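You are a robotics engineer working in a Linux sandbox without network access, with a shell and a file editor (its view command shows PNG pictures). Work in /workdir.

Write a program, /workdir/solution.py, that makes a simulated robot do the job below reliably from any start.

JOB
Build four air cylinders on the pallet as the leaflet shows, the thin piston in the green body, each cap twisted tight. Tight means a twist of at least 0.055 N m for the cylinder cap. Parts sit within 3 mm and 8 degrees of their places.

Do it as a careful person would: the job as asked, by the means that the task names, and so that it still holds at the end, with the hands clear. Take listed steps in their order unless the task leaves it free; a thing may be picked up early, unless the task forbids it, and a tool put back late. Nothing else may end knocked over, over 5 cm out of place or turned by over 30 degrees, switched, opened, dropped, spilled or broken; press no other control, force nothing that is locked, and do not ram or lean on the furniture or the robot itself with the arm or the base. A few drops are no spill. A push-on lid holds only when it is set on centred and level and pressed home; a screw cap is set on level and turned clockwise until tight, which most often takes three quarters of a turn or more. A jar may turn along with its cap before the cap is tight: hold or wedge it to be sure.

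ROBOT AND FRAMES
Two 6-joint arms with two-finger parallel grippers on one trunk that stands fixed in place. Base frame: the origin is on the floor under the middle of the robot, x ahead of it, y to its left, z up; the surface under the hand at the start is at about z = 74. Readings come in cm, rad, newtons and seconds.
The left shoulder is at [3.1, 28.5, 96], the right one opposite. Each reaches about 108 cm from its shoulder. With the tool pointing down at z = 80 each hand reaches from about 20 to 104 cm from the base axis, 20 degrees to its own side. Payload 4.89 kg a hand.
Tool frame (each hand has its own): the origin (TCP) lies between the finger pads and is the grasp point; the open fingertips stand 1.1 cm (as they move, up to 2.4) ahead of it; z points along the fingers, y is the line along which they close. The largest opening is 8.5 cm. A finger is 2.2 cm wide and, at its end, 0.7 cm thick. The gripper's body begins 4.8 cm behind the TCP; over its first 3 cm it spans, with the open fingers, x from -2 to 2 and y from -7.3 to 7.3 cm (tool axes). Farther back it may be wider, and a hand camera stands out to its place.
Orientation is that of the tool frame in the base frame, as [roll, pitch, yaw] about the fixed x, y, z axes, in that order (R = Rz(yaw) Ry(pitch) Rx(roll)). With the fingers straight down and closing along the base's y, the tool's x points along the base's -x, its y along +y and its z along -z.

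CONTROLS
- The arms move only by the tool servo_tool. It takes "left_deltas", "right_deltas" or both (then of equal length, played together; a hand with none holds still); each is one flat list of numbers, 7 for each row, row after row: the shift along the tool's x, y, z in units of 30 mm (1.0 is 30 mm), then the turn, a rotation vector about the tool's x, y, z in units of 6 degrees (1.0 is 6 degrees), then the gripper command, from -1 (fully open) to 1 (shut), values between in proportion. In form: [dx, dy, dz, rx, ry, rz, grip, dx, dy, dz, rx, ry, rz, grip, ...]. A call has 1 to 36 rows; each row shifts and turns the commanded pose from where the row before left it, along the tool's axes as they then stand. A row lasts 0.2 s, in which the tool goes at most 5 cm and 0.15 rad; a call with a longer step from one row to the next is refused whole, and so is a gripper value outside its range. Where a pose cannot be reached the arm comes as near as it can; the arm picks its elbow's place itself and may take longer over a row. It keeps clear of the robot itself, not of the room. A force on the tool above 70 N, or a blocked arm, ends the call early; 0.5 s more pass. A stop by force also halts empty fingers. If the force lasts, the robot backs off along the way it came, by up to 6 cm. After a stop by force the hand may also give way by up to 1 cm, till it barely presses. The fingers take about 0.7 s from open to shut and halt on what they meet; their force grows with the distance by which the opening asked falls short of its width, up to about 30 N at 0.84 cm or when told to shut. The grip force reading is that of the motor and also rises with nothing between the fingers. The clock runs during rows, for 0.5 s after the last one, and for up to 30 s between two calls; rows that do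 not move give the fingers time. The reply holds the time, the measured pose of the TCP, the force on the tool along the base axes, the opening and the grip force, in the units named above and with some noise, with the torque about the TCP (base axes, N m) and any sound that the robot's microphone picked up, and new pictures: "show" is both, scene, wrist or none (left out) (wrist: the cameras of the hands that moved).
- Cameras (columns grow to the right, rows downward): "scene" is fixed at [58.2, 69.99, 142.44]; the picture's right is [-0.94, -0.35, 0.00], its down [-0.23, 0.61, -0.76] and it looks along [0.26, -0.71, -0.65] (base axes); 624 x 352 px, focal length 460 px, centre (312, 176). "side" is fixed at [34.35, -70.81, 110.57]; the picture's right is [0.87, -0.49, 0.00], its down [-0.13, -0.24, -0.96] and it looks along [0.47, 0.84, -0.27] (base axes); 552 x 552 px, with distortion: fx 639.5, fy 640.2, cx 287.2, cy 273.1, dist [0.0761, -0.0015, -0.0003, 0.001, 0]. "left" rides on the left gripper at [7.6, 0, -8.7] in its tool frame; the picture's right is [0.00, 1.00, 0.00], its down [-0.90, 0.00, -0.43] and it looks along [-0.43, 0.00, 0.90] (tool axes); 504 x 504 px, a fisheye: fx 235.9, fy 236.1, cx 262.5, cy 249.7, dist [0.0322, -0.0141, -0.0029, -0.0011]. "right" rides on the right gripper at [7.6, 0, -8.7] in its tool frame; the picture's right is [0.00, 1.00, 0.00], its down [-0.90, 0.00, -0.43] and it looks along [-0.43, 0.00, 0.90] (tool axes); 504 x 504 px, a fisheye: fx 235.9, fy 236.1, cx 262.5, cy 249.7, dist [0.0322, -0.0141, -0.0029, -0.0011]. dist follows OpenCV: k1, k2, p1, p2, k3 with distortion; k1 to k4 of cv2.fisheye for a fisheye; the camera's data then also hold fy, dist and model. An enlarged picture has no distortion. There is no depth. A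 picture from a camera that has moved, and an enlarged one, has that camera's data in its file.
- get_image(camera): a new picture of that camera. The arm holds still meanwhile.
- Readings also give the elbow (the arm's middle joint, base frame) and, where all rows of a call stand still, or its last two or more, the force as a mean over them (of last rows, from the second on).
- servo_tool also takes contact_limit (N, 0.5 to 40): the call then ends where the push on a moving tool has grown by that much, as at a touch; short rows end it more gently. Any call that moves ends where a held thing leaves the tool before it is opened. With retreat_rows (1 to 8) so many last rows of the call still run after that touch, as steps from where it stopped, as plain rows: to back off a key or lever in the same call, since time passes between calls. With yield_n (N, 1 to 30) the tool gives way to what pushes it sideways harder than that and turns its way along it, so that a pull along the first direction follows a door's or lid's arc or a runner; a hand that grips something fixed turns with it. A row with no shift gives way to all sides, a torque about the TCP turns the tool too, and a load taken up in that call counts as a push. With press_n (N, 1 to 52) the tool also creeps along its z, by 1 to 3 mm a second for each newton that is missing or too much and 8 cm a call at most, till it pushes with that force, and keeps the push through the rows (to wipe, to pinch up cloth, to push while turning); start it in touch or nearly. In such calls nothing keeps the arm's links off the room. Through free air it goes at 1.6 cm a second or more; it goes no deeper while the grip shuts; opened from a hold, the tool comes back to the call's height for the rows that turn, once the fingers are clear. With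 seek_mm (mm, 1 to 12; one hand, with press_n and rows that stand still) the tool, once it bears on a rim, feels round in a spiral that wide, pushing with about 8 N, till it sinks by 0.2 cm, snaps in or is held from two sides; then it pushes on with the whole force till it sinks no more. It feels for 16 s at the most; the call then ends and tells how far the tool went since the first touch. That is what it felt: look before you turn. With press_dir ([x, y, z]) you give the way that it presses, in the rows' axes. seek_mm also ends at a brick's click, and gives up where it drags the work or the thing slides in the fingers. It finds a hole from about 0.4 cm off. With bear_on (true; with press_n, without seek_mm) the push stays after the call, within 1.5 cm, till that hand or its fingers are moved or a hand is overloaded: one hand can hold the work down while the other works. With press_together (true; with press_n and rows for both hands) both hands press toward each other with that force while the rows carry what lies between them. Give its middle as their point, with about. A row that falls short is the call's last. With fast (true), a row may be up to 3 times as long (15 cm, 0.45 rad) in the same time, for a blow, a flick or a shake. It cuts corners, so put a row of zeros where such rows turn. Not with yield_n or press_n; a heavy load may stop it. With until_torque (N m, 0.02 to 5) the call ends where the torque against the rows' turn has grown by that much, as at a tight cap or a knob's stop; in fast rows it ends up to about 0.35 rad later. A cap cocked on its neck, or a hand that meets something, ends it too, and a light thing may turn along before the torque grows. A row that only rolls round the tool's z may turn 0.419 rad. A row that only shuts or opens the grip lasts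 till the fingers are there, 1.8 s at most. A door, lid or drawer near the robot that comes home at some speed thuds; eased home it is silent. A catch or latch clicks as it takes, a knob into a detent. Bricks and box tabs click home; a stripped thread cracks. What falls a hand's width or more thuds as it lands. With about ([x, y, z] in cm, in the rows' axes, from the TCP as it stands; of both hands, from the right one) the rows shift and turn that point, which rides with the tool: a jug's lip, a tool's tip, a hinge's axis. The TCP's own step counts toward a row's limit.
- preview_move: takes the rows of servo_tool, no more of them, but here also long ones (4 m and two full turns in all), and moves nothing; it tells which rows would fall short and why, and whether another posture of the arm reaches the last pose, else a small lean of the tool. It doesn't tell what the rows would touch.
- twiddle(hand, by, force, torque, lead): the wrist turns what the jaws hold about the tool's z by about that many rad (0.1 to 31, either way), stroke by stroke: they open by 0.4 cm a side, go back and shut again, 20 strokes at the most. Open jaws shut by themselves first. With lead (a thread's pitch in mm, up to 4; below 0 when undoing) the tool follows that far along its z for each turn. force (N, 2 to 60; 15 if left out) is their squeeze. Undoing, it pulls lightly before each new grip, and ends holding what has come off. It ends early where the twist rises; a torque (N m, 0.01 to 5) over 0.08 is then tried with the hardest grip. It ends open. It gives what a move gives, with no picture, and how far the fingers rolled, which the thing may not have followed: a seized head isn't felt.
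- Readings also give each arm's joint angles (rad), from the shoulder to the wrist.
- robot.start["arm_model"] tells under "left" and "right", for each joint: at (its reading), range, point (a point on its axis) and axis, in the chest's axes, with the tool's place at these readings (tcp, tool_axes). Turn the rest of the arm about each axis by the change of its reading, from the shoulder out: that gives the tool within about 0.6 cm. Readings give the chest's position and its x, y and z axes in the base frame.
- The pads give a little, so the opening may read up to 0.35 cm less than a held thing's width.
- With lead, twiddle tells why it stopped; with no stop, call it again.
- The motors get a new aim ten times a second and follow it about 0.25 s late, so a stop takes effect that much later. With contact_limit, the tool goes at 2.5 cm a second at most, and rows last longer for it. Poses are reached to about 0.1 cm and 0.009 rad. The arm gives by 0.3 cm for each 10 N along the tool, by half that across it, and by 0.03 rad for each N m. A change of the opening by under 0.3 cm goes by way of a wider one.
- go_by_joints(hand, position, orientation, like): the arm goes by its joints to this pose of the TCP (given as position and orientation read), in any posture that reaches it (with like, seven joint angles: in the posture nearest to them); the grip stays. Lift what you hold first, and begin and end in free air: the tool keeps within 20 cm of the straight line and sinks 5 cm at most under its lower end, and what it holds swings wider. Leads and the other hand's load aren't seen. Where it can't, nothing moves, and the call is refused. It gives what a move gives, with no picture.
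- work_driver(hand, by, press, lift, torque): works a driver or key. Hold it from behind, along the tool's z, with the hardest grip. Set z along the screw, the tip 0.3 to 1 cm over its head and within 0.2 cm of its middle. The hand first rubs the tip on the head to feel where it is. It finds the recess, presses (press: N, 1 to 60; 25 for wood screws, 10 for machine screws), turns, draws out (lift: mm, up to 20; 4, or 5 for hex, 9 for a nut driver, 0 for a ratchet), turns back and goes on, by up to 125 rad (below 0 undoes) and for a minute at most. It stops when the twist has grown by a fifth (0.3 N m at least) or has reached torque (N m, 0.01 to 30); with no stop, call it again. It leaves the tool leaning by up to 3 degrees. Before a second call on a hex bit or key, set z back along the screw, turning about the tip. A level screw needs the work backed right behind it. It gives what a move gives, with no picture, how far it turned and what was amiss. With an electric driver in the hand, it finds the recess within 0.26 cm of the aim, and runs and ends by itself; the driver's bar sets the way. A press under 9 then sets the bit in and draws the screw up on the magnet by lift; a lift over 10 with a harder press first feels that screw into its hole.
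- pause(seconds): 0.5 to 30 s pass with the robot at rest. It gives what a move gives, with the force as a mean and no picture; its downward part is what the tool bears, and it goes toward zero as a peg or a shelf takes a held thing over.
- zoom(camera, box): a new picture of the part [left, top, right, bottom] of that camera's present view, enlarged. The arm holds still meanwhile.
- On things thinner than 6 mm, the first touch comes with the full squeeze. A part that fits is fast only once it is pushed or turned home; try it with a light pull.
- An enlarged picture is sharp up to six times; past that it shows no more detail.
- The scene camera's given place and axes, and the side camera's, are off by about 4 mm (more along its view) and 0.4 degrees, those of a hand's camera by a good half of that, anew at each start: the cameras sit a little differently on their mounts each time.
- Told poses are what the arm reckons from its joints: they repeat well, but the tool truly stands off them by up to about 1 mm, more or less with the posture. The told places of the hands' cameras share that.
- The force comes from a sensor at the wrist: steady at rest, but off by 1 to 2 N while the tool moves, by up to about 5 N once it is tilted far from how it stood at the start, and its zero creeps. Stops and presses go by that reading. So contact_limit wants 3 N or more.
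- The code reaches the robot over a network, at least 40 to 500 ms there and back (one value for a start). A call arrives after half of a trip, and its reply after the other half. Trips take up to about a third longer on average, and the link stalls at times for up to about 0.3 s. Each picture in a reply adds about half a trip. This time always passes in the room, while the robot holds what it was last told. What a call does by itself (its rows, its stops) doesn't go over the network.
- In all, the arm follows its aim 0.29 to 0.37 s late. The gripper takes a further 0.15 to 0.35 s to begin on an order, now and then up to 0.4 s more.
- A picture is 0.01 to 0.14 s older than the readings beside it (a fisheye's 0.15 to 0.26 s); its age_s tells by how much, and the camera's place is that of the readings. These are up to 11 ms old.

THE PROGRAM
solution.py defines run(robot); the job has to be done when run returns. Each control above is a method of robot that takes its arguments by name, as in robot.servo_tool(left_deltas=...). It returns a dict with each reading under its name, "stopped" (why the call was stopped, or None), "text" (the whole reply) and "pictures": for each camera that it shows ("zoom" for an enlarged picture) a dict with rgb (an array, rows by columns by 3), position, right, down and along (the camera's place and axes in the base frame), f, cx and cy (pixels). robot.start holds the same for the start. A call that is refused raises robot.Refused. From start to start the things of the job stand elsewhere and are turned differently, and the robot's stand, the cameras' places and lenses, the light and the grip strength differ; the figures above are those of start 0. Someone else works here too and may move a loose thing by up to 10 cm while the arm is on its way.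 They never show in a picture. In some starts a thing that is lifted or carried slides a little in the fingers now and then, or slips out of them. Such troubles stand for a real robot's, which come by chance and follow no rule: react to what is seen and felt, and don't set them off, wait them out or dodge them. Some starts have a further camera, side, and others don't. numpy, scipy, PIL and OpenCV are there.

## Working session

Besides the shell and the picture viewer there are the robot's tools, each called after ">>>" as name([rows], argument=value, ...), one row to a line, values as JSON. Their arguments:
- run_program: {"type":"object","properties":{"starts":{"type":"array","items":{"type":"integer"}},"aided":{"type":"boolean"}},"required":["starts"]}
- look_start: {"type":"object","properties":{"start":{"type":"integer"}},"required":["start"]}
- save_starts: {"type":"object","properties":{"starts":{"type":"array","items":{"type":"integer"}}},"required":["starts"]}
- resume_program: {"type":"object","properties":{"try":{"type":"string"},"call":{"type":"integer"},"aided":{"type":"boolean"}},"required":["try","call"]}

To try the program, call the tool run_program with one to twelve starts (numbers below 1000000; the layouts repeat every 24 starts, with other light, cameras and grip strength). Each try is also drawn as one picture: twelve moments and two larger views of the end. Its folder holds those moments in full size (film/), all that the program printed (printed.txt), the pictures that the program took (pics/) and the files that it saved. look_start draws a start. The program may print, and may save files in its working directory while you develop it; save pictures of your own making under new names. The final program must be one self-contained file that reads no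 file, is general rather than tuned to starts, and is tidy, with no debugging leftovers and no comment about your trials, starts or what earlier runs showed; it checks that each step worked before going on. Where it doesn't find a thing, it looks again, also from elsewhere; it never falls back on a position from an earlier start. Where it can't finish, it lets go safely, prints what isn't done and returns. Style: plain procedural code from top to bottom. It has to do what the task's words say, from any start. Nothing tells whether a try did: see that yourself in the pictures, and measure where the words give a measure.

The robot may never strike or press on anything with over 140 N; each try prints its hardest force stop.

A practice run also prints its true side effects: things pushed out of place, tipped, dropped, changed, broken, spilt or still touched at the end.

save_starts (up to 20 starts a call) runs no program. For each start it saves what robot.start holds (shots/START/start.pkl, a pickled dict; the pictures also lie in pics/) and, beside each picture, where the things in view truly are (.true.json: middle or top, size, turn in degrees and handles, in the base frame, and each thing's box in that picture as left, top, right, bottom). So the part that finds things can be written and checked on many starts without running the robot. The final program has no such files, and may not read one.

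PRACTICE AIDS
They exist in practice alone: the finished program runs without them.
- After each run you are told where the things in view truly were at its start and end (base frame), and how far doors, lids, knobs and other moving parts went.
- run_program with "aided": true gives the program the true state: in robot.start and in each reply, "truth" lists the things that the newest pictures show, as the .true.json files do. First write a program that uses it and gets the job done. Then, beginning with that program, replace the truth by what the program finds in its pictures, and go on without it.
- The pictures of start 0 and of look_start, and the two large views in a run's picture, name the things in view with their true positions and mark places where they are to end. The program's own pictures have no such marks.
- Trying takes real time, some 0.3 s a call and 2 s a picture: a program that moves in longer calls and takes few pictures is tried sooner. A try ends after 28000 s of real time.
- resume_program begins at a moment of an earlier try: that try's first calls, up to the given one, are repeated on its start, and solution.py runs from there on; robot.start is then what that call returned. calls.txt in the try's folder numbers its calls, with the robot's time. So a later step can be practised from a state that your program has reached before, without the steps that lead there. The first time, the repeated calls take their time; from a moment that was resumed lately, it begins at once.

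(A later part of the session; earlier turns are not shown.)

```bash
cd /workdir; cat dev/dbg.py dev/e20.py dev/mk2.sh dev/final.py dev/off.py dev/t27.py dev/t28.py dev/show.py rec.sh pr.sh ev.sh dev/ed.py; nproc; ls runs | tail -30
```

```text
import pickle
np.set_printoptions(precision=3, suppress=True, linewidth=200)
def extra(r):
    return " | ".join(l for l in r["text"].split("\n") if not l.startswith(("time", "left_", "right_", "chest")))[:420]
def st(h, tag=""):
    r = state["now"]; p, R = tool_pose(h)
    print(tag, "t=%.1f" % r["time"], "p", p, "aim-p", (state["aim"][h][0] - p).round(2), "rpy", np.degrees(r[h + "_orientation"]).round(1), "F", r[h + "_ft_force"], "T", r[h + "_ft_torque"], "gap", r[h + "_finger_gap"], "gf", r[h + "_gripper_force"], extra(r))
COUNT=[0]
LOG = open("log.txt", "w")
_print = print
def note(*a, **k): _print(*[x for x in a if not (isinstance(x, str) and x == "")], **k, file=LOG, flush=True)
def print(*a, **k): _print(*a, **k); note(*a, **k)
def save(v, name):
    COUNT[0]+=1
    d={k: (x.astype(np.uint8) if k == "rgb" else x) for k, x in v.items() if k not in CHANNELS and isinstance(k, str)}
    d["meta"]=dict(hand=state.get("hand"), held=state.get("held"), pose=tool_pose(state["hand"]) if state.get("hand") else None, pockets=state.get("pockets"), parts=state.get("parts"), time=state["now"]["time"],
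        state={k: x for k, x in state.items() if k not in ("robot", "now", "lens")} if name in ("done", "mark") else None)
    pickle.dump(d, open("%03d_%s.pkl" % (COUNT[0], name), "wb"))
    note("#%d" % COUNT[0], end=" ") if name != "tile" else None
    return v
def snap(name):
    for c in ("scene",):
        r = state["robot"].get_image(camera=c); COUNT[0]+=1
        cv2.imwrite("%03d_%s_%s.png" % (COUNT[0], name, c), r["pictures"][c]["rgb"][..., ::-1])
    return "#%d" % COUNT[0]
def truths():
    out = []
    for c in ("scene", "left", "right"):
        for t in state["robot"].get_image(camera=c).get("truth", []):
            if not any(o["name"] == t["name"] and o["centre"] == t["centre"] for o in out): out.append(t)
    return out
def tfind(name, P, cam="left"):
    T = state["robot"].get_image(camera=cam)["truth"]
    t = min([t for t in T if name in t["name"]], key=lambda t: np.linalg.norm(np.array(t["centre"][:2]) - P[:2]))
    return t
def restore(robot, run, pkl, call_no=None):
    "set the state up as it was when a view was saved (resumed runs)"
    import re
    begin(robot)
    m = pickle.load(open("/workdir/runs/%s/%s" % (run, pkl), "rb"))["meta"]
    for k in m.get("state", {}): state[k] = m["state"][k]
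    return m


# experiment: let parts fall during the carry to exercise the recovery
_glide, _insert = glide, insert
EXP = {"armed": False, "rng": None}
def insert(hand, pocket, yaw, tilt):
    if EXP["rng"] is None: EXP["rng"] = np.random.default_rng(int(abs(state["pallet"][0][0]) * 1e6))
    EXP["armed"] = EXP["rng"].random() < 0.3
    return _insert(hand, pocket, yaw, tilt)
def glide(hand, poses, **options):
    if not (EXP["armed"] and state["held"]): return _glide(hand, poses, **options)
    EXP["armed"] = False
    k = int(len(poses) * EXP["rng"].uniform(0.45, 1.05)); poses = (poses + poses[-1:] * 3)[:k + 2]
    rows = []; position, axes = state["aim"][hand]; opened = 1 - 2 * (state["held"]["gap"] + 1.0) / 8.5
    for i, (goal, goal_axes) in enumerate(poses):
        turn = Rotation.from_matrix(axes.T @ goal_axes).as_rotvec(degrees=True)
        rows.append([*(axes.T @ (goal - position) / 3), *(turn / 6), opened if i >= k - 1 else state["grip"][hand]])
        position, axes = goal, goal_axes
    call("servo_tool", show="none", **{f"{hand}_deltas": np.ravel(rows[:36]).tolist()})
    state["grip"][hand] = opened; state["aim"][hand] = tool_pose(hand)
    raise Trouble(f"DROP {state['held']['kind']}")
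#!/bin/bash
cat /workdir/dev/p[0-9]_*.py /workdir/dev/dbg.py "$@" > /workdir/solution.py
"""Builds the delivered solution.py from dev/p*.py without the note( lines."""
import glob, re, sys
text = "\n\n\n".join(open(f).read().strip("\n") for f in sorted(glob.glob("/workdir/dev/p[0-9]_*.py"))) + "\n"
text = "\n".join(l for l in text.split("\n") if not l.strip().startswith("note("))
open(sys.argv[1] if len(sys.argv) > 1 else "/workdir/solution.py", "w").write(text)
import pickle,sys,os,glob
_d=os.path.dirname(os.path.abspath(__file__))
for _f in sorted(glob.glob(_d+'/p[0-9]_*.py')): exec(compile(open(_f).read(),_f,'exec'))
def note(*a,**k): print(*a,**k)
np.set_printoptions(precision=3, suppress=True, linewidth=200)
from PIL import Image
sys.path.insert(0,_d+'/..')
from mont import mont
def lv(f,h,mount=None,toolframe=False):
    pic,last=pickle.load(open(f,'rb')); mp,ma=mount or (CAMERA_PLACE,CAMERA_AXES)
    p,R=np.array(last[h+'_position']),Rotation.from_euler('xyz',last[h+'_orientation']).as_matrix()
    if toolframe: p,R=np.zeros(3),np.eye(3)
    return dict(rgb=pic['rgb'].astype(np.float32),eye=p+R@mp,axes=R@ma,f=pic['f'],centre=np.array([pic['cx'],pic['cy']]),gap=last[h+'_finger_gap'],last=last,p=p,R=R)
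def mountof(D,h,gs=(5,2)):
    r=mount_from_fingers([lv(f'{D}/fing_{h}_{g}.pkl',h,toolframe=True) for g in gs]); return r[:2],r[2]
def draw(v,model,p,R,scale=1):
    im=cv2.resize(v['rgb'].astype(np.uint8),None,fx=scale,fy=scale)
    for name,pts,U,N in placed(v,model,p,R):
        if not len(U): continue
        o,s=find_edges(channel(v,name),U,N,2)
        for u,a,b in zip(U,o,s): cv2.circle(im,tuple(int(round(c)) for c in (u+.5)*scale-.5),1,(0,255,0) if abs(a)<1.3 and b>.9 else (255,0,255),-1)
    return Image.fromarray(im)
def ld(f):
    v=pickle.load(open(f,'rb')); v['rgb']=v['rgb'].astype(np.float32); return v
def pil(v): return Image.fromarray(v['rgb'].astype(np.uint8))
from truth import truth
def oldtiles(s):
    D=f'/workdir/runs/008_start{s}'; M={h:mountof(D,h)[0] for h in ('left','right')}; V=[]
    for f in sorted(glob.glob(D+'/tile*.pkl')):
        h='right' if '_-19' in f else 'left'; v=lv(f,h,M[h]); v['hidden']=finger_mask(v,v['p'],v['R'],v['gap']); V.append(v)
    return V

def tiles(s):
    if s<24: return oldtiles(s)
    return [ld(f) for f in sorted(glob.glob(f'/workdir/runs/018_start{s}/tile*.pkl'))]
SS=(24,25,2,27,28,29,6,31,32,33,10,11)
from off import *
import time, multiprocessing as mp
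def load_state(m):
    state.update(parts=m["parts"], pockets=m["pockets"])
def one(fs):
    V=[ld(f) for f in fs]; load_state(V[0]["meta"]); t0=time.time()
    import io, contextlib
    o=io.StringIO()
    with contextlib.redirect_stdout(o): part=find_fallen(V,V[0]["kind"],V[0]["place"])
    return "%s %s %.0fs"%("/".join(fs[0].split("/")[-2:])[:18], o.getvalue().strip(), time.time()-t0)
if __name__=="__main__":
    jobs=[]
    for pat in sys.argv[1:]:
        for d in sorted(glob.glob(f"/workdir/runs/{pat}*")):
            fs=sorted(glob.glob(d+"/*stray.pkl")); jobs+=[fs[i:i+2] for i in range(0,len(fs),2)]
    with mp.Pool(8) as P:
        for r in P.imap(one,jobs): print(r)
from off import *
def offline(run, first, near=None):
    V=[ld(f"/workdir/runs/{run}/{n:03d}_tile.pkl") for n in range(first,first+8)]
    m=V[0]["meta"]
    state.update(parts=[], pockets=m["pockets"], hand=m["hand"], pallet=None, held=None)
    P=np.array([p["place"] for p in m["pockets"]]); ex=unit(P[0]+P[1]-P[2]-P[3])
    state["pallet"]=(P.mean(0), np.column_stack([ex,np.cross(UP,ex),UP]))
    locate_pallet(V); state["leaflets"]=find_leaflets(V)
    state["parts"]=m["parts"]
    state["fixed"]=np.vstack([state["leaflets"],find_others(V)])
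    return V
if __name__=="__main__":
    V=offline("031_start102",140)
    print(np.array(likely_places(V,"cap",np.array([87.2,11,86])))[:6])
    V=offline("031_start103",11)
    L=likely_places(V,"green body",np.array([92,32,86])); print(np.array(L)[:6]); print(viewpoints(L[0]))
    print(plan_carry("green body",np.array([100.2,35.4,74]),mouth_of(state["pockets"][2]),22.5), plan_carry("green body",np.array([100.2,35.4,74]),free_spot(),40))
"""show.py cols scale run:n,n,... : montage of saved views"""
from off import *
from PIL import ImageDraw
ims=[]
for a in sys.argv[3:]:
    r,ns=a.split(":"); d=sorted(glob.glob(f"/workdir/runs/{r}*"))[-1]
    for n in ns.split(","):
        f=glob.glob(f"{d}/{int(n):03d}_*")[0]; im=pil(ld(f)) if f.endswith("pkl") else Image.open(f).convert("RGB")
        ImageDraw.Draw(im).text((4,4),f"{r[-3:]} {n}",fill=(255,0,0),font_size=22); ims.append(im)
mont(ims,"/workdir/m.png",int(sys.argv[1]),float(sys.argv[2]))
#!/bin/bash
f=$(ls -d /workdir/runs/$1* | tail -1)
grep -E "EXAMINE|RIGHT|Trouble|^  touch|set down|glide failed" $f/log.txt | sed -e 's/  ribs [0-9.]*//; s/np.int64//g; s/array//; s/  */ /g; s/\[ /[/g; s/ \]/]/g; s/ t [0-9.]*$//; s/Trouble: the hand touched something on its way to the/TOUCH/; s/Trouble: the fingers missed the/MISSED/' | cut -c1-${2:-130}
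#!/bin/bash
f=$(ls -d /workdir/runs/${1:-*}* | tail -1); echo $f
sed -e 's/left joints allow a turn[^]]*\]//; s/right joints allow a turn[^]]*\]//; s/the commanded pose now.*//; s/the force on the tool changed by as much as was asked/touch/g' $(ls $f/log.txt $f/printed.txt 2>/dev/null | head -1) | cut -c1-${2:-240}
#!/bin/bash
# events of runs
for d in $(ls -d /workdir/runs/$1*); do echo "== $d"; sed -e 's/; the commanded pose now.*//' $d/log.txt | grep -E "Trouble|glide failed|^pallet|travel|pushed|  touch|^\[.*None|twists" | cut -c1-${2:-150}; grep -E "sunk" $d/log.txt | awk '{gsub(/[\[\]]/," "); printf "%s ", $4}'; echo; done
def sub(f,a,b,n=1):
    s=open(f).read(); assert a in s,(f,a); open(f,'w').write(s.replace(a,b,n))
def between(f,start,end,new):
    s=open(f).read(); i=s.index(start); j=s.index(end,i) if end else len(s); open(f,'w').write(s[:i]+new+s[j:])
2
029_start29
029_start30
029_start34
029_start35
030_start74
030_start75
030_start76
030_start79
030_start80
030_start81
031_start100
031_start101
031_start102
031_start103
031_start104
031_start105
031_start106
031_start107
031_start96
031_start97
031_start98
031_start99
032_start120
032_start121
032_start122
032_start123
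032_start124
032_start125
032_start127
032_start128
```

```bash
cd /workdir; grep -nE "EXAMINE|RIGHT|Trouble" runs/032_start127/log.txt | sed -e 's/  ribs [0-9.]*//; s/np.int64//g; s/array//; s/  */ /g' | cut -c1-150 | head -60
```

```text
10:Trouble: DROP green body.
17:#20 #21 EXAMINE green body [85.1 13.8 78. ] [85.19 13.74 78.65] [-0. 0. 1.] 0.70 home
23:#32 #33 EXAMINE green body [85.1 13.6 78. ] [85.2 13.73 78.66] [-0.01 0. 1. ] 0.70 home
30:Trouble: DROP orange body.
37:#46 #47 EXAMINE orange body [83.4 33.6 74. ] [83.28 33.67 75.25] [0. 0.01 1. ] 0.97
42:Trouble: DROP orange body.
49:#59 #60 EXAMINE orange body [91.5 13.8 78. ] [91.78 13.77 78.77] [-0. -0.01 1. ] 0.69 home
55:#71 #72 EXAMINE orange body [91.5 13.8 78. ] [91.78 13.78 78.81] [-0.01 0. 1. ] 0.68 home
71:Trouble: DROP silver body.
78:#90 #91 EXAMINE silver body [90.9 5.1 78. ] [90.4 5.08 79.39] [-0. 0. 1.] 0.98
83:Trouble: DROP silver body.
90:#103 #104 EXAMINE silver body [91.9 2.1 78. ] [91.65 2.74 79.43] [ 0.16 -0.33 0.93] 0.85
91:RIGHT silver body [91.7 2.7 79.4] room 1.2 left [116. -15.] width 4.00 (([ 72.457, -14.089, 74. ]), (45), -35) t 730.6
96:Trouble: the left hand has no clear way.
103:#114 #115 EXAMINE silver body [ 72.9 -14.1 74. ] [ 72.53 -14.12 75.32] [-0.01 -0.01 1. ] 1.00
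108:Trouble: DROP silver body.
115:#127 #128 EXAMINE silver body [80.2 -6.6 74. ] [80. -6.52 75.27] [-0.01 0. 1. ] 1.00
129:Trouble: DROP thin piston.
136:#145 #146 EXAMINE thin piston [85.5 13.6 78. ] [85.55 13.66 79.02] [ 0.45 0.01 -0.89] 0.70
137:RIGHT thin piston [85.6 13.7 79. ] room 0.9 left [-179. 10.] width 1.58 (([ 72.491, -14.064, 74. ]), (80), -65) t 1054.2
138:Trouble: the hand touched something on its way to the thin piston.
145:#156 #157 EXAMINE thin piston [85.5 13.6 78. ] [85.56 13.68 78.95] [ 0.44 -0.02 -0.9 ] 0.64
146:RIGHT thin piston [85.6 13.7 78.9] room 1.1 left [-93. 35.] width 1.98 (([ 72.442, -14.093, 74. ]), (80), -65) t 1135.2
148:Trouble: the fingers missed the thin piston.
155:#167 #168 EXAMINE thin piston [85.4 13.8 78. ] [85.42 13.72 78.95] [ 0.43 -0.01 -0.9 ] 0.76
156:RIGHT thin piston [85.4 13.7 78.9] room 1.1 left [-122. 35.] width 1.87 (([ 72.482, -14.076, 74. ]), (80), -65) t 1216.8
158:Trouble: the fingers missed the thin piston.
165:#178 #179 EXAMINE thin piston [83.8 14.9 78. ] [83.56 14.88 79.64] [ 0.37 -0.05 -0.93] 0.72
166:RIGHT thin piston [83.6 14.9 79.6] room -0.3 left [142. 20.] width 1.63 (([ 78.017, -11.768, 74. ]), (90), -60) t 1298.8
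169:Trouble: the fingers missed the thin piston.
176:#189 #190 EXAMINE thin piston [83.8 15.2 78. ] [83.67 15.24 79.65] [ 0.39 -0.06 -0.92] 0.79
177:RIGHT thin piston [83.7 15.2 79.6] room -0.1 left [112. 25.] width 1.83 (([ 78.04 , -11.715, 74. ]), (90), -60) t 1383.3
179:Trouble: the fingers missed the thin piston.
186:#200 #201 EXAMINE thin piston [84.1 15.5 78. ] [84.1 15.45 79.6 ] [ 0.45 -0.04 -0.89] 0.69
191:Trouble: DROP wide piston.
198:#213 #214 EXAMINE wide piston [90.1 22. 74. ] [89.8 21.77 74.8 ] [-0.54 -0.76 -0.36] 0.97
201:#215 #216 EXAMINE thin piston [84.1 15.5 78. ] [84.06 15.42 79.66] [ 0.45 -0. -0.89] 0.70
202:RIGHT wide piston [89.8 21.8 74.8] room 0.9 left [55. 10.] width 1.96 (([ 77.997, -11.715, 74. ]), (90), -60) t 1562.1
207:#217 #218 EXAMINE wide piston [ 78.2 -11.8 74. ] [ 78.28 -11.29 75.11] [-0.01 0. 1. ] 0.89
212:Trouble: DROP wide piston.
219:#230 #231 EXAMINE wide piston [91.2 14.2 78. ] [91.29 13.77 78.9 ] [ 0.22 -0.32 -0.92] 0.52
222:#232 #233 EXAMINE thin piston [84.1 15.5 78. ] [84.08 15.43 79.68] [ 0.45 -0.01 -0.89] 0.75
228:#244 #245 EXAMINE wide piston [91.2 14.2 78. ] [91.56 13.91 78.42] [ 0.34 0.17 -0.92] 0.59
231:#246 #247 EXAMINE thin piston [84.1 15.5 78. ] [84.08 15.45 79.62] [ 0.46 -0.02 -0.89] 0.69
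232:RIGHT wide piston [91.6 13.9 78.4] room 0.9 left [-94. 35.] width 1.99 (([ 78.023, -11.699, 74. ]), (90), -60) t 1810.4
233:Trouble: the hand touched something on its way to the wide piston.
240:#257 #258 EXAMINE wide piston [91.6 14.2 78. ] [90.94 14.42 80.62] [-0.08 0.3 0.95] 0.56 home
243:#259 #260 EXAMINE thin piston [84.1 15.5 78. ] [84.03 15.45 79.66] [ 0.42 -0.01 -0.91] 0.82
249:#271 #272 EXAMINE wide piston [91.6 14.2 78. ] [90.9 13.87 79.83] [-0.4 0.05 0.91] 0.55
252:#273 #274 EXAMINE thin piston [84.1 15.5 78. ] [84.02 15.4 79.65] [ 0.38 -0.04 -0.92] 0.77
253:RIGHT wide piston [90.9 13.9 79.8] room 1.5 left [-8. -0.] width 1.96 (([ 78.026, -11.67 , 74. ]), (55), -25) t 1998.9
254:Trouble: the hand touched something on its way to the wide piston.
261:#284 #285 EXAMINE wide piston [91.1 14.2 78. ] [91.44 14.19 79.23] [0.02 0.68 0.73] 0.55
264:#286 #287 EXAMINE thin piston [84.1 15.5 78. ] [84.07 15.44 79.65] [ 0.45 -0.02 -0.89] 0.71
265:RIGHT wide piston [91.4 14.2 79.2] room 1.5 left [-92. 10.] width 1.96 (([ 78.008, -11.796, 74. ]), (60), -30) t 2091.2
266:Trouble: the hand touched something on its way to the wide piston.
273:#297 #298 EXAMINE wide piston [91.4 14.2 78. ] [90.89 13.9 79.84] [-0.43 0.03 0.9 ] 0.58
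276:#299 #300 EXAMINE thin piston [84.1 15.5 78. ] [84.05 15.43 79.65] [ 0.43 -0.01 -0.9 ] 0.78
277:RIGHT wide piston [90.9 13.9 79.8] room 1.5 left [-5. 20.] width 1.96 (([ 78.021, -11.778, 74. ]), (45), -5) t 2180.1
278:Trouble: the hand touched something on its way to the wide piston.
```

```bash
cd /workdir; grep -nE "EXAMINE|RIGHT|Trouble" runs/032_start128/log.txt | sed -e 's/  ribs [0-9.]*//; s/np.int64//g; s/array//; s/  */ /g' | cut -c1-150 | head -70
```

```text
46:Trouble: DROP wide piston.
53:#40 #41 EXAMINE wide piston [81.4 9.6 74. ] [81.34 9.56 75.09] [-0.02 0.01 1. ] 0.76
68:Trouble: DROP thin piston.
75:#58 #59 EXAMINE thin piston [84. 2.2 78. ] [83.62 2.89 78.91] [-0.58 0.77 -0.26] 0.80
76:RIGHT thin piston [83.6 2.9 78.9] room -0.4 left [-53. 15.] width 1.58 (([67.522, 14.1 , 74. ]), (-80), -65) t 381.9
77:Trouble: the hand touched something on its way to the thin piston.
84:#69 #70 EXAMINE thin piston [84. 2.2 78. ] [83.63 2.87 78.98] [-0.59 0.76 -0.27] 0.78
85:RIGHT thin piston [83.6 2.9 79. ] room -0.4 left [-52. 15.] width 1.58 (([67.473, 14.095, 74. ]), (-80), -65) t 459.6
86:Trouble: the hand touched something on its way to the thin piston.
93:#80 #81 EXAMINE thin piston [84. 2.8 78. ] [83.64 2.9 78.9 ] [-0.57 0.77 -0.28] 0.80
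94:RIGHT thin piston [83.6 2.9 78.9] room -0.4 left [-54. 15.] width 1.58 (([67.477, 14.088, 74. ]), (-80), -65) t 537.3
95:Trouble: the hand touched something on its way to the thin piston.
102:#91 #92 EXAMINE thin piston [84. 2.2 78. ] [83.64 2.88 78.95] [-0.58 0.76 -0.28] 0.80
103:RIGHT thin piston [83.6 2.9 78.9] room -0.4 left [-52. 15.] width 1.58 (([67.512, 14.099, 74. ]), (-80), -65) t 615.2
104:Trouble: the hand touched something on its way to the thin piston.
111:#102 #103 EXAMINE thin piston [84. 2.2 78. ] [83.61 2.88 78.99] [-0.63 0.75 -0.23] 0.75
112:RIGHT thin piston [83.6 2.9 79. ] room -0.4 left [-50. 10.] width 1.58 (([67.511, 14.137, 74. ]), (-80), -65) t 693.0
113:Trouble: the hand touched something on its way to the thin piston.
120:#113 #114 EXAMINE thin piston [83.9 2.2 78. ] [83.67 2.89 78.86] [-0.61 0.76 -0.23] 0.79
135:Trouble: DROP wide piston.
142:#131 #132 EXAMINE wide piston [80.4 -7.5 78. ] [80.47 -7.7 79.27] [ 0.37 -0.14 -0.92] 0.61
145:#133 #134 EXAMINE thin piston [84. 2.2 78. ] [83.64 2.87 78.91] [-0.58 0.77 -0.26] 0.81
146:RIGHT wide piston [80.5 -7.7 79.3] room 1.1 right [130. 35.] width 2.00 (([70.484, 0.173, 74. ]), (105), -65) t 913.2
148:Trouble: the fingers missed the wide piston.
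155:#144 #145 EXAMINE wide piston [80.4 -7.5 78. ] [80.89 -7.2 78.16] [ 0.42 0.02 -0.91] 0.54
158:#146 #147 EXAMINE wide piston [ 84. -47.6 74. ] [ 83.77 -50.5 78.81] [-0.14 -0.94 -0.31] 0.29
161:#148 #149 EXAMINE thin piston [84. 2.2 78. ] [83.64 2.87 78.94] [-0.58 0.76 -0.28] 0.80
167:#160 #161 EXAMINE wide piston [80.4 -7.5 78. ] [80.27 -8. 78.94] [-0.01 -0.34 -0.94] 0.56
170:#162 #163 EXAMINE thin piston [84. 2.2 78. ] [83.66 2.89 78.91] [-0.58 0.77 -0.27] 0.81
171:RIGHT wide piston [80.3 -8. 78.9] room 1.5 right [-91. -65.] width 1.96 (([ 67.486, -23.928, 74. ]), (0), 35) t 1141.6
173:Trouble: the fingers missed the wide piston.
180:#173 #174 EXAMINE wide piston [80.4 -7.6 78. ] [80.37 -7.45 80.43] [0.04 0.36 0.93] 0.59 home
183:#175 #176 EXAMINE wide piston [ 84. -47.6 74. ] [ 83.64 -46.74 75.48] [ 0.33 -0.2 -0.92] 0.21
186:#177 #178 EXAMINE thin piston [84.1 2.2 78. ] [83.66 2.89 78.92] [-0.58 0.77 -0.28] 0.81
192:#189 #190 EXAMINE wide piston [80.4 -7.6 78. ] [80.08 -7.54 79.61] [-0.58 -0.35 0.73] 0.51
195:#191 #192 EXAMINE wide piston [ 84. -48. 74.] [ 83.72 -50.47 78.82] [-0.13 -0.96 -0.26] 0.25
198:#193 #194 EXAMINE thin piston [84. 2.5 78. ] [83.64 2.89 78.92] [-0.58 0.77 -0.26] 0.80
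206:Trouble: DROP spring.
213:#207 #208 EXAMINE thin piston [84. 2.2 78. ] [83.64 2.89 78.98] [-0.59 0.76 -0.27] 0.81
216:#209 #210 EXAMINE spring [86.5 2.1 78. ] [85.61 4.42 80.81] [ 0.08 -0.04 1. ] 0.71
222:#214 held [-0.112 0.154 0.028] [ 0.1 -0.5] 0.26 gap 1.47Trouble: the spring does not sit right in the fingers.
230:#224 #225 EXAMINE thin piston [84.1 2.2 78. ] [83.67 2.9 78.88] [-0.62 0.75 -0.2 ] 0.76
233:#226 #227 EXAMINE spring [82.4 6.2 78. ] [82.44 6.08 78.98] [-0.88 0.48 -0.01] 0.73
236:#228 #229 EXAMINE spring [66.9 0.2 74. ] [66.7 0.02 74.73] [0.03 0.01 1. ] 0.64
237:RIGHT spring [82.4 6.1 79. ] room -0.4 left [-29. 15.] width 1.47 (([70.518, 6.11 , 74. ]), (-115), -65) t 1647.5
238:Trouble: the hand touched something on its way to the spring.
245:#239 #240 EXAMINE thin piston [84. 2.2 78. ] [83.64 2.86 78.95] [-0.58 0.77 -0.28] 0.79
248:#241 #242 EXAMINE spring [82.4 6.2 78. ] [80.2 3.63 79.48] [-0.3 -0.19 0.93] 0.29
251:#243 #244 EXAMINE spring [86.1 2.2 78. ] [86.13 4.34 81. ] [-0.36 0.21 0.91] 0.35
254:#245 #246 EXAMINE spring [85.4 5.1 78. ] [82.45 6.08 78.94] [-0.88 0.48 -0.01] 0.74
255:RIGHT spring [82.4 6.1 78.9] room -0.4 left [-29. 15.] width 1.47 (([69.51 , 6.166, 74. ]), (-110), -65) t 1780.3
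256:Trouble: the hand touched something on its way to the spring.
263:#256 #257 EXAMINE thin piston [84.1 2.8 78. ] [83.66 2.88 78.95] [-0.58 0.76 -0.28] 0.77
266:#258 #259 EXAMINE spring [82.4 6.2 78. ] [80.27 3.65 79.31] [-0.32 -0.19 0.93] 0.30
269:#260 #261 EXAMINE spring [86.4 2.1 78. ] [84.33 3.77 78.94] [-0.31 0.23 0.92] 0.23
272:#262 #263 EXAMINE spring [85.5 5.1 78. ] [82.46 6.08 78.95] [-0.87 0.49 -0.01] 0.74
273:RIGHT spring [82.5 6.1 78.9] room -0.4 left [-29. 15.] width 1.47 (([69.503, 6.102, 74. ]), (-110), -65) t 1914.3
274:Trouble: the hand touched something on its way to the spring.
281:#273 #274 EXAMINE thin piston [84. 2.2 78. ] [83.68 2.9 78.89] [-0.58 0.77 -0.27] 0.78
284:#275 #276 EXAMINE spring [82.4 6.2 78. ] [82.4 6.11 79. ] [-0.87 0.49 -0.02] 0.73
285:RIGHT spring [82.4 6.1 79. ] room -0.4 left [-29. 15.] width 1.47 (([70.5 , 6.113, 74. ]), (-115), -65) t 2005.5
286:Trouble: the hand touched something on its way to the spring.
293:#286 #287 EXAMINE thin piston [84.1 2.2 78. ] [83.62 2.86 79. ] [-0.57 0.77 -0.28] 0.79
296:#288 #289 EXAMINE spring [82.4 6.2 78. ] [82.4 6.14 79.12] [-0.87 0.49 -0.03] 0.70
297:RIGHT spring [82.4 6.1 79.1] room -0.4 left [-29. 15.] width 1.47 (([69.542, 6.108, 74. ]), (-110), -65) t 2099.1
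298:Trouble: the hand touched something on its way to the spring.
305:#299 #300 EXAMINE thin piston [84. 2.2 78. ] [83.61 2.85 79. ] [-0.58 0.77 -0.27] 0.74
308:#301 #302 EXAMINE spring [82.4 6.2 78. ] [82.41 6.11 78.98] [-0.87 0.49 -0.02] 0.72
309:RIGHT spring [82.4 6.1 79. ] room -0.4 left [-29. 15.] width 1.47 (([69.505, 6.109, 74. ]), (-110), -65) t 2190.9
310:Trouble: the hand touched something on its way to the spring.
```

```bash
cd /workdir/dev; python3 show.py 4 0.7 032_start127:145,146,230,231,284,285 032_start128:58,59,131,132,226,227
```

```text
(no output)
```

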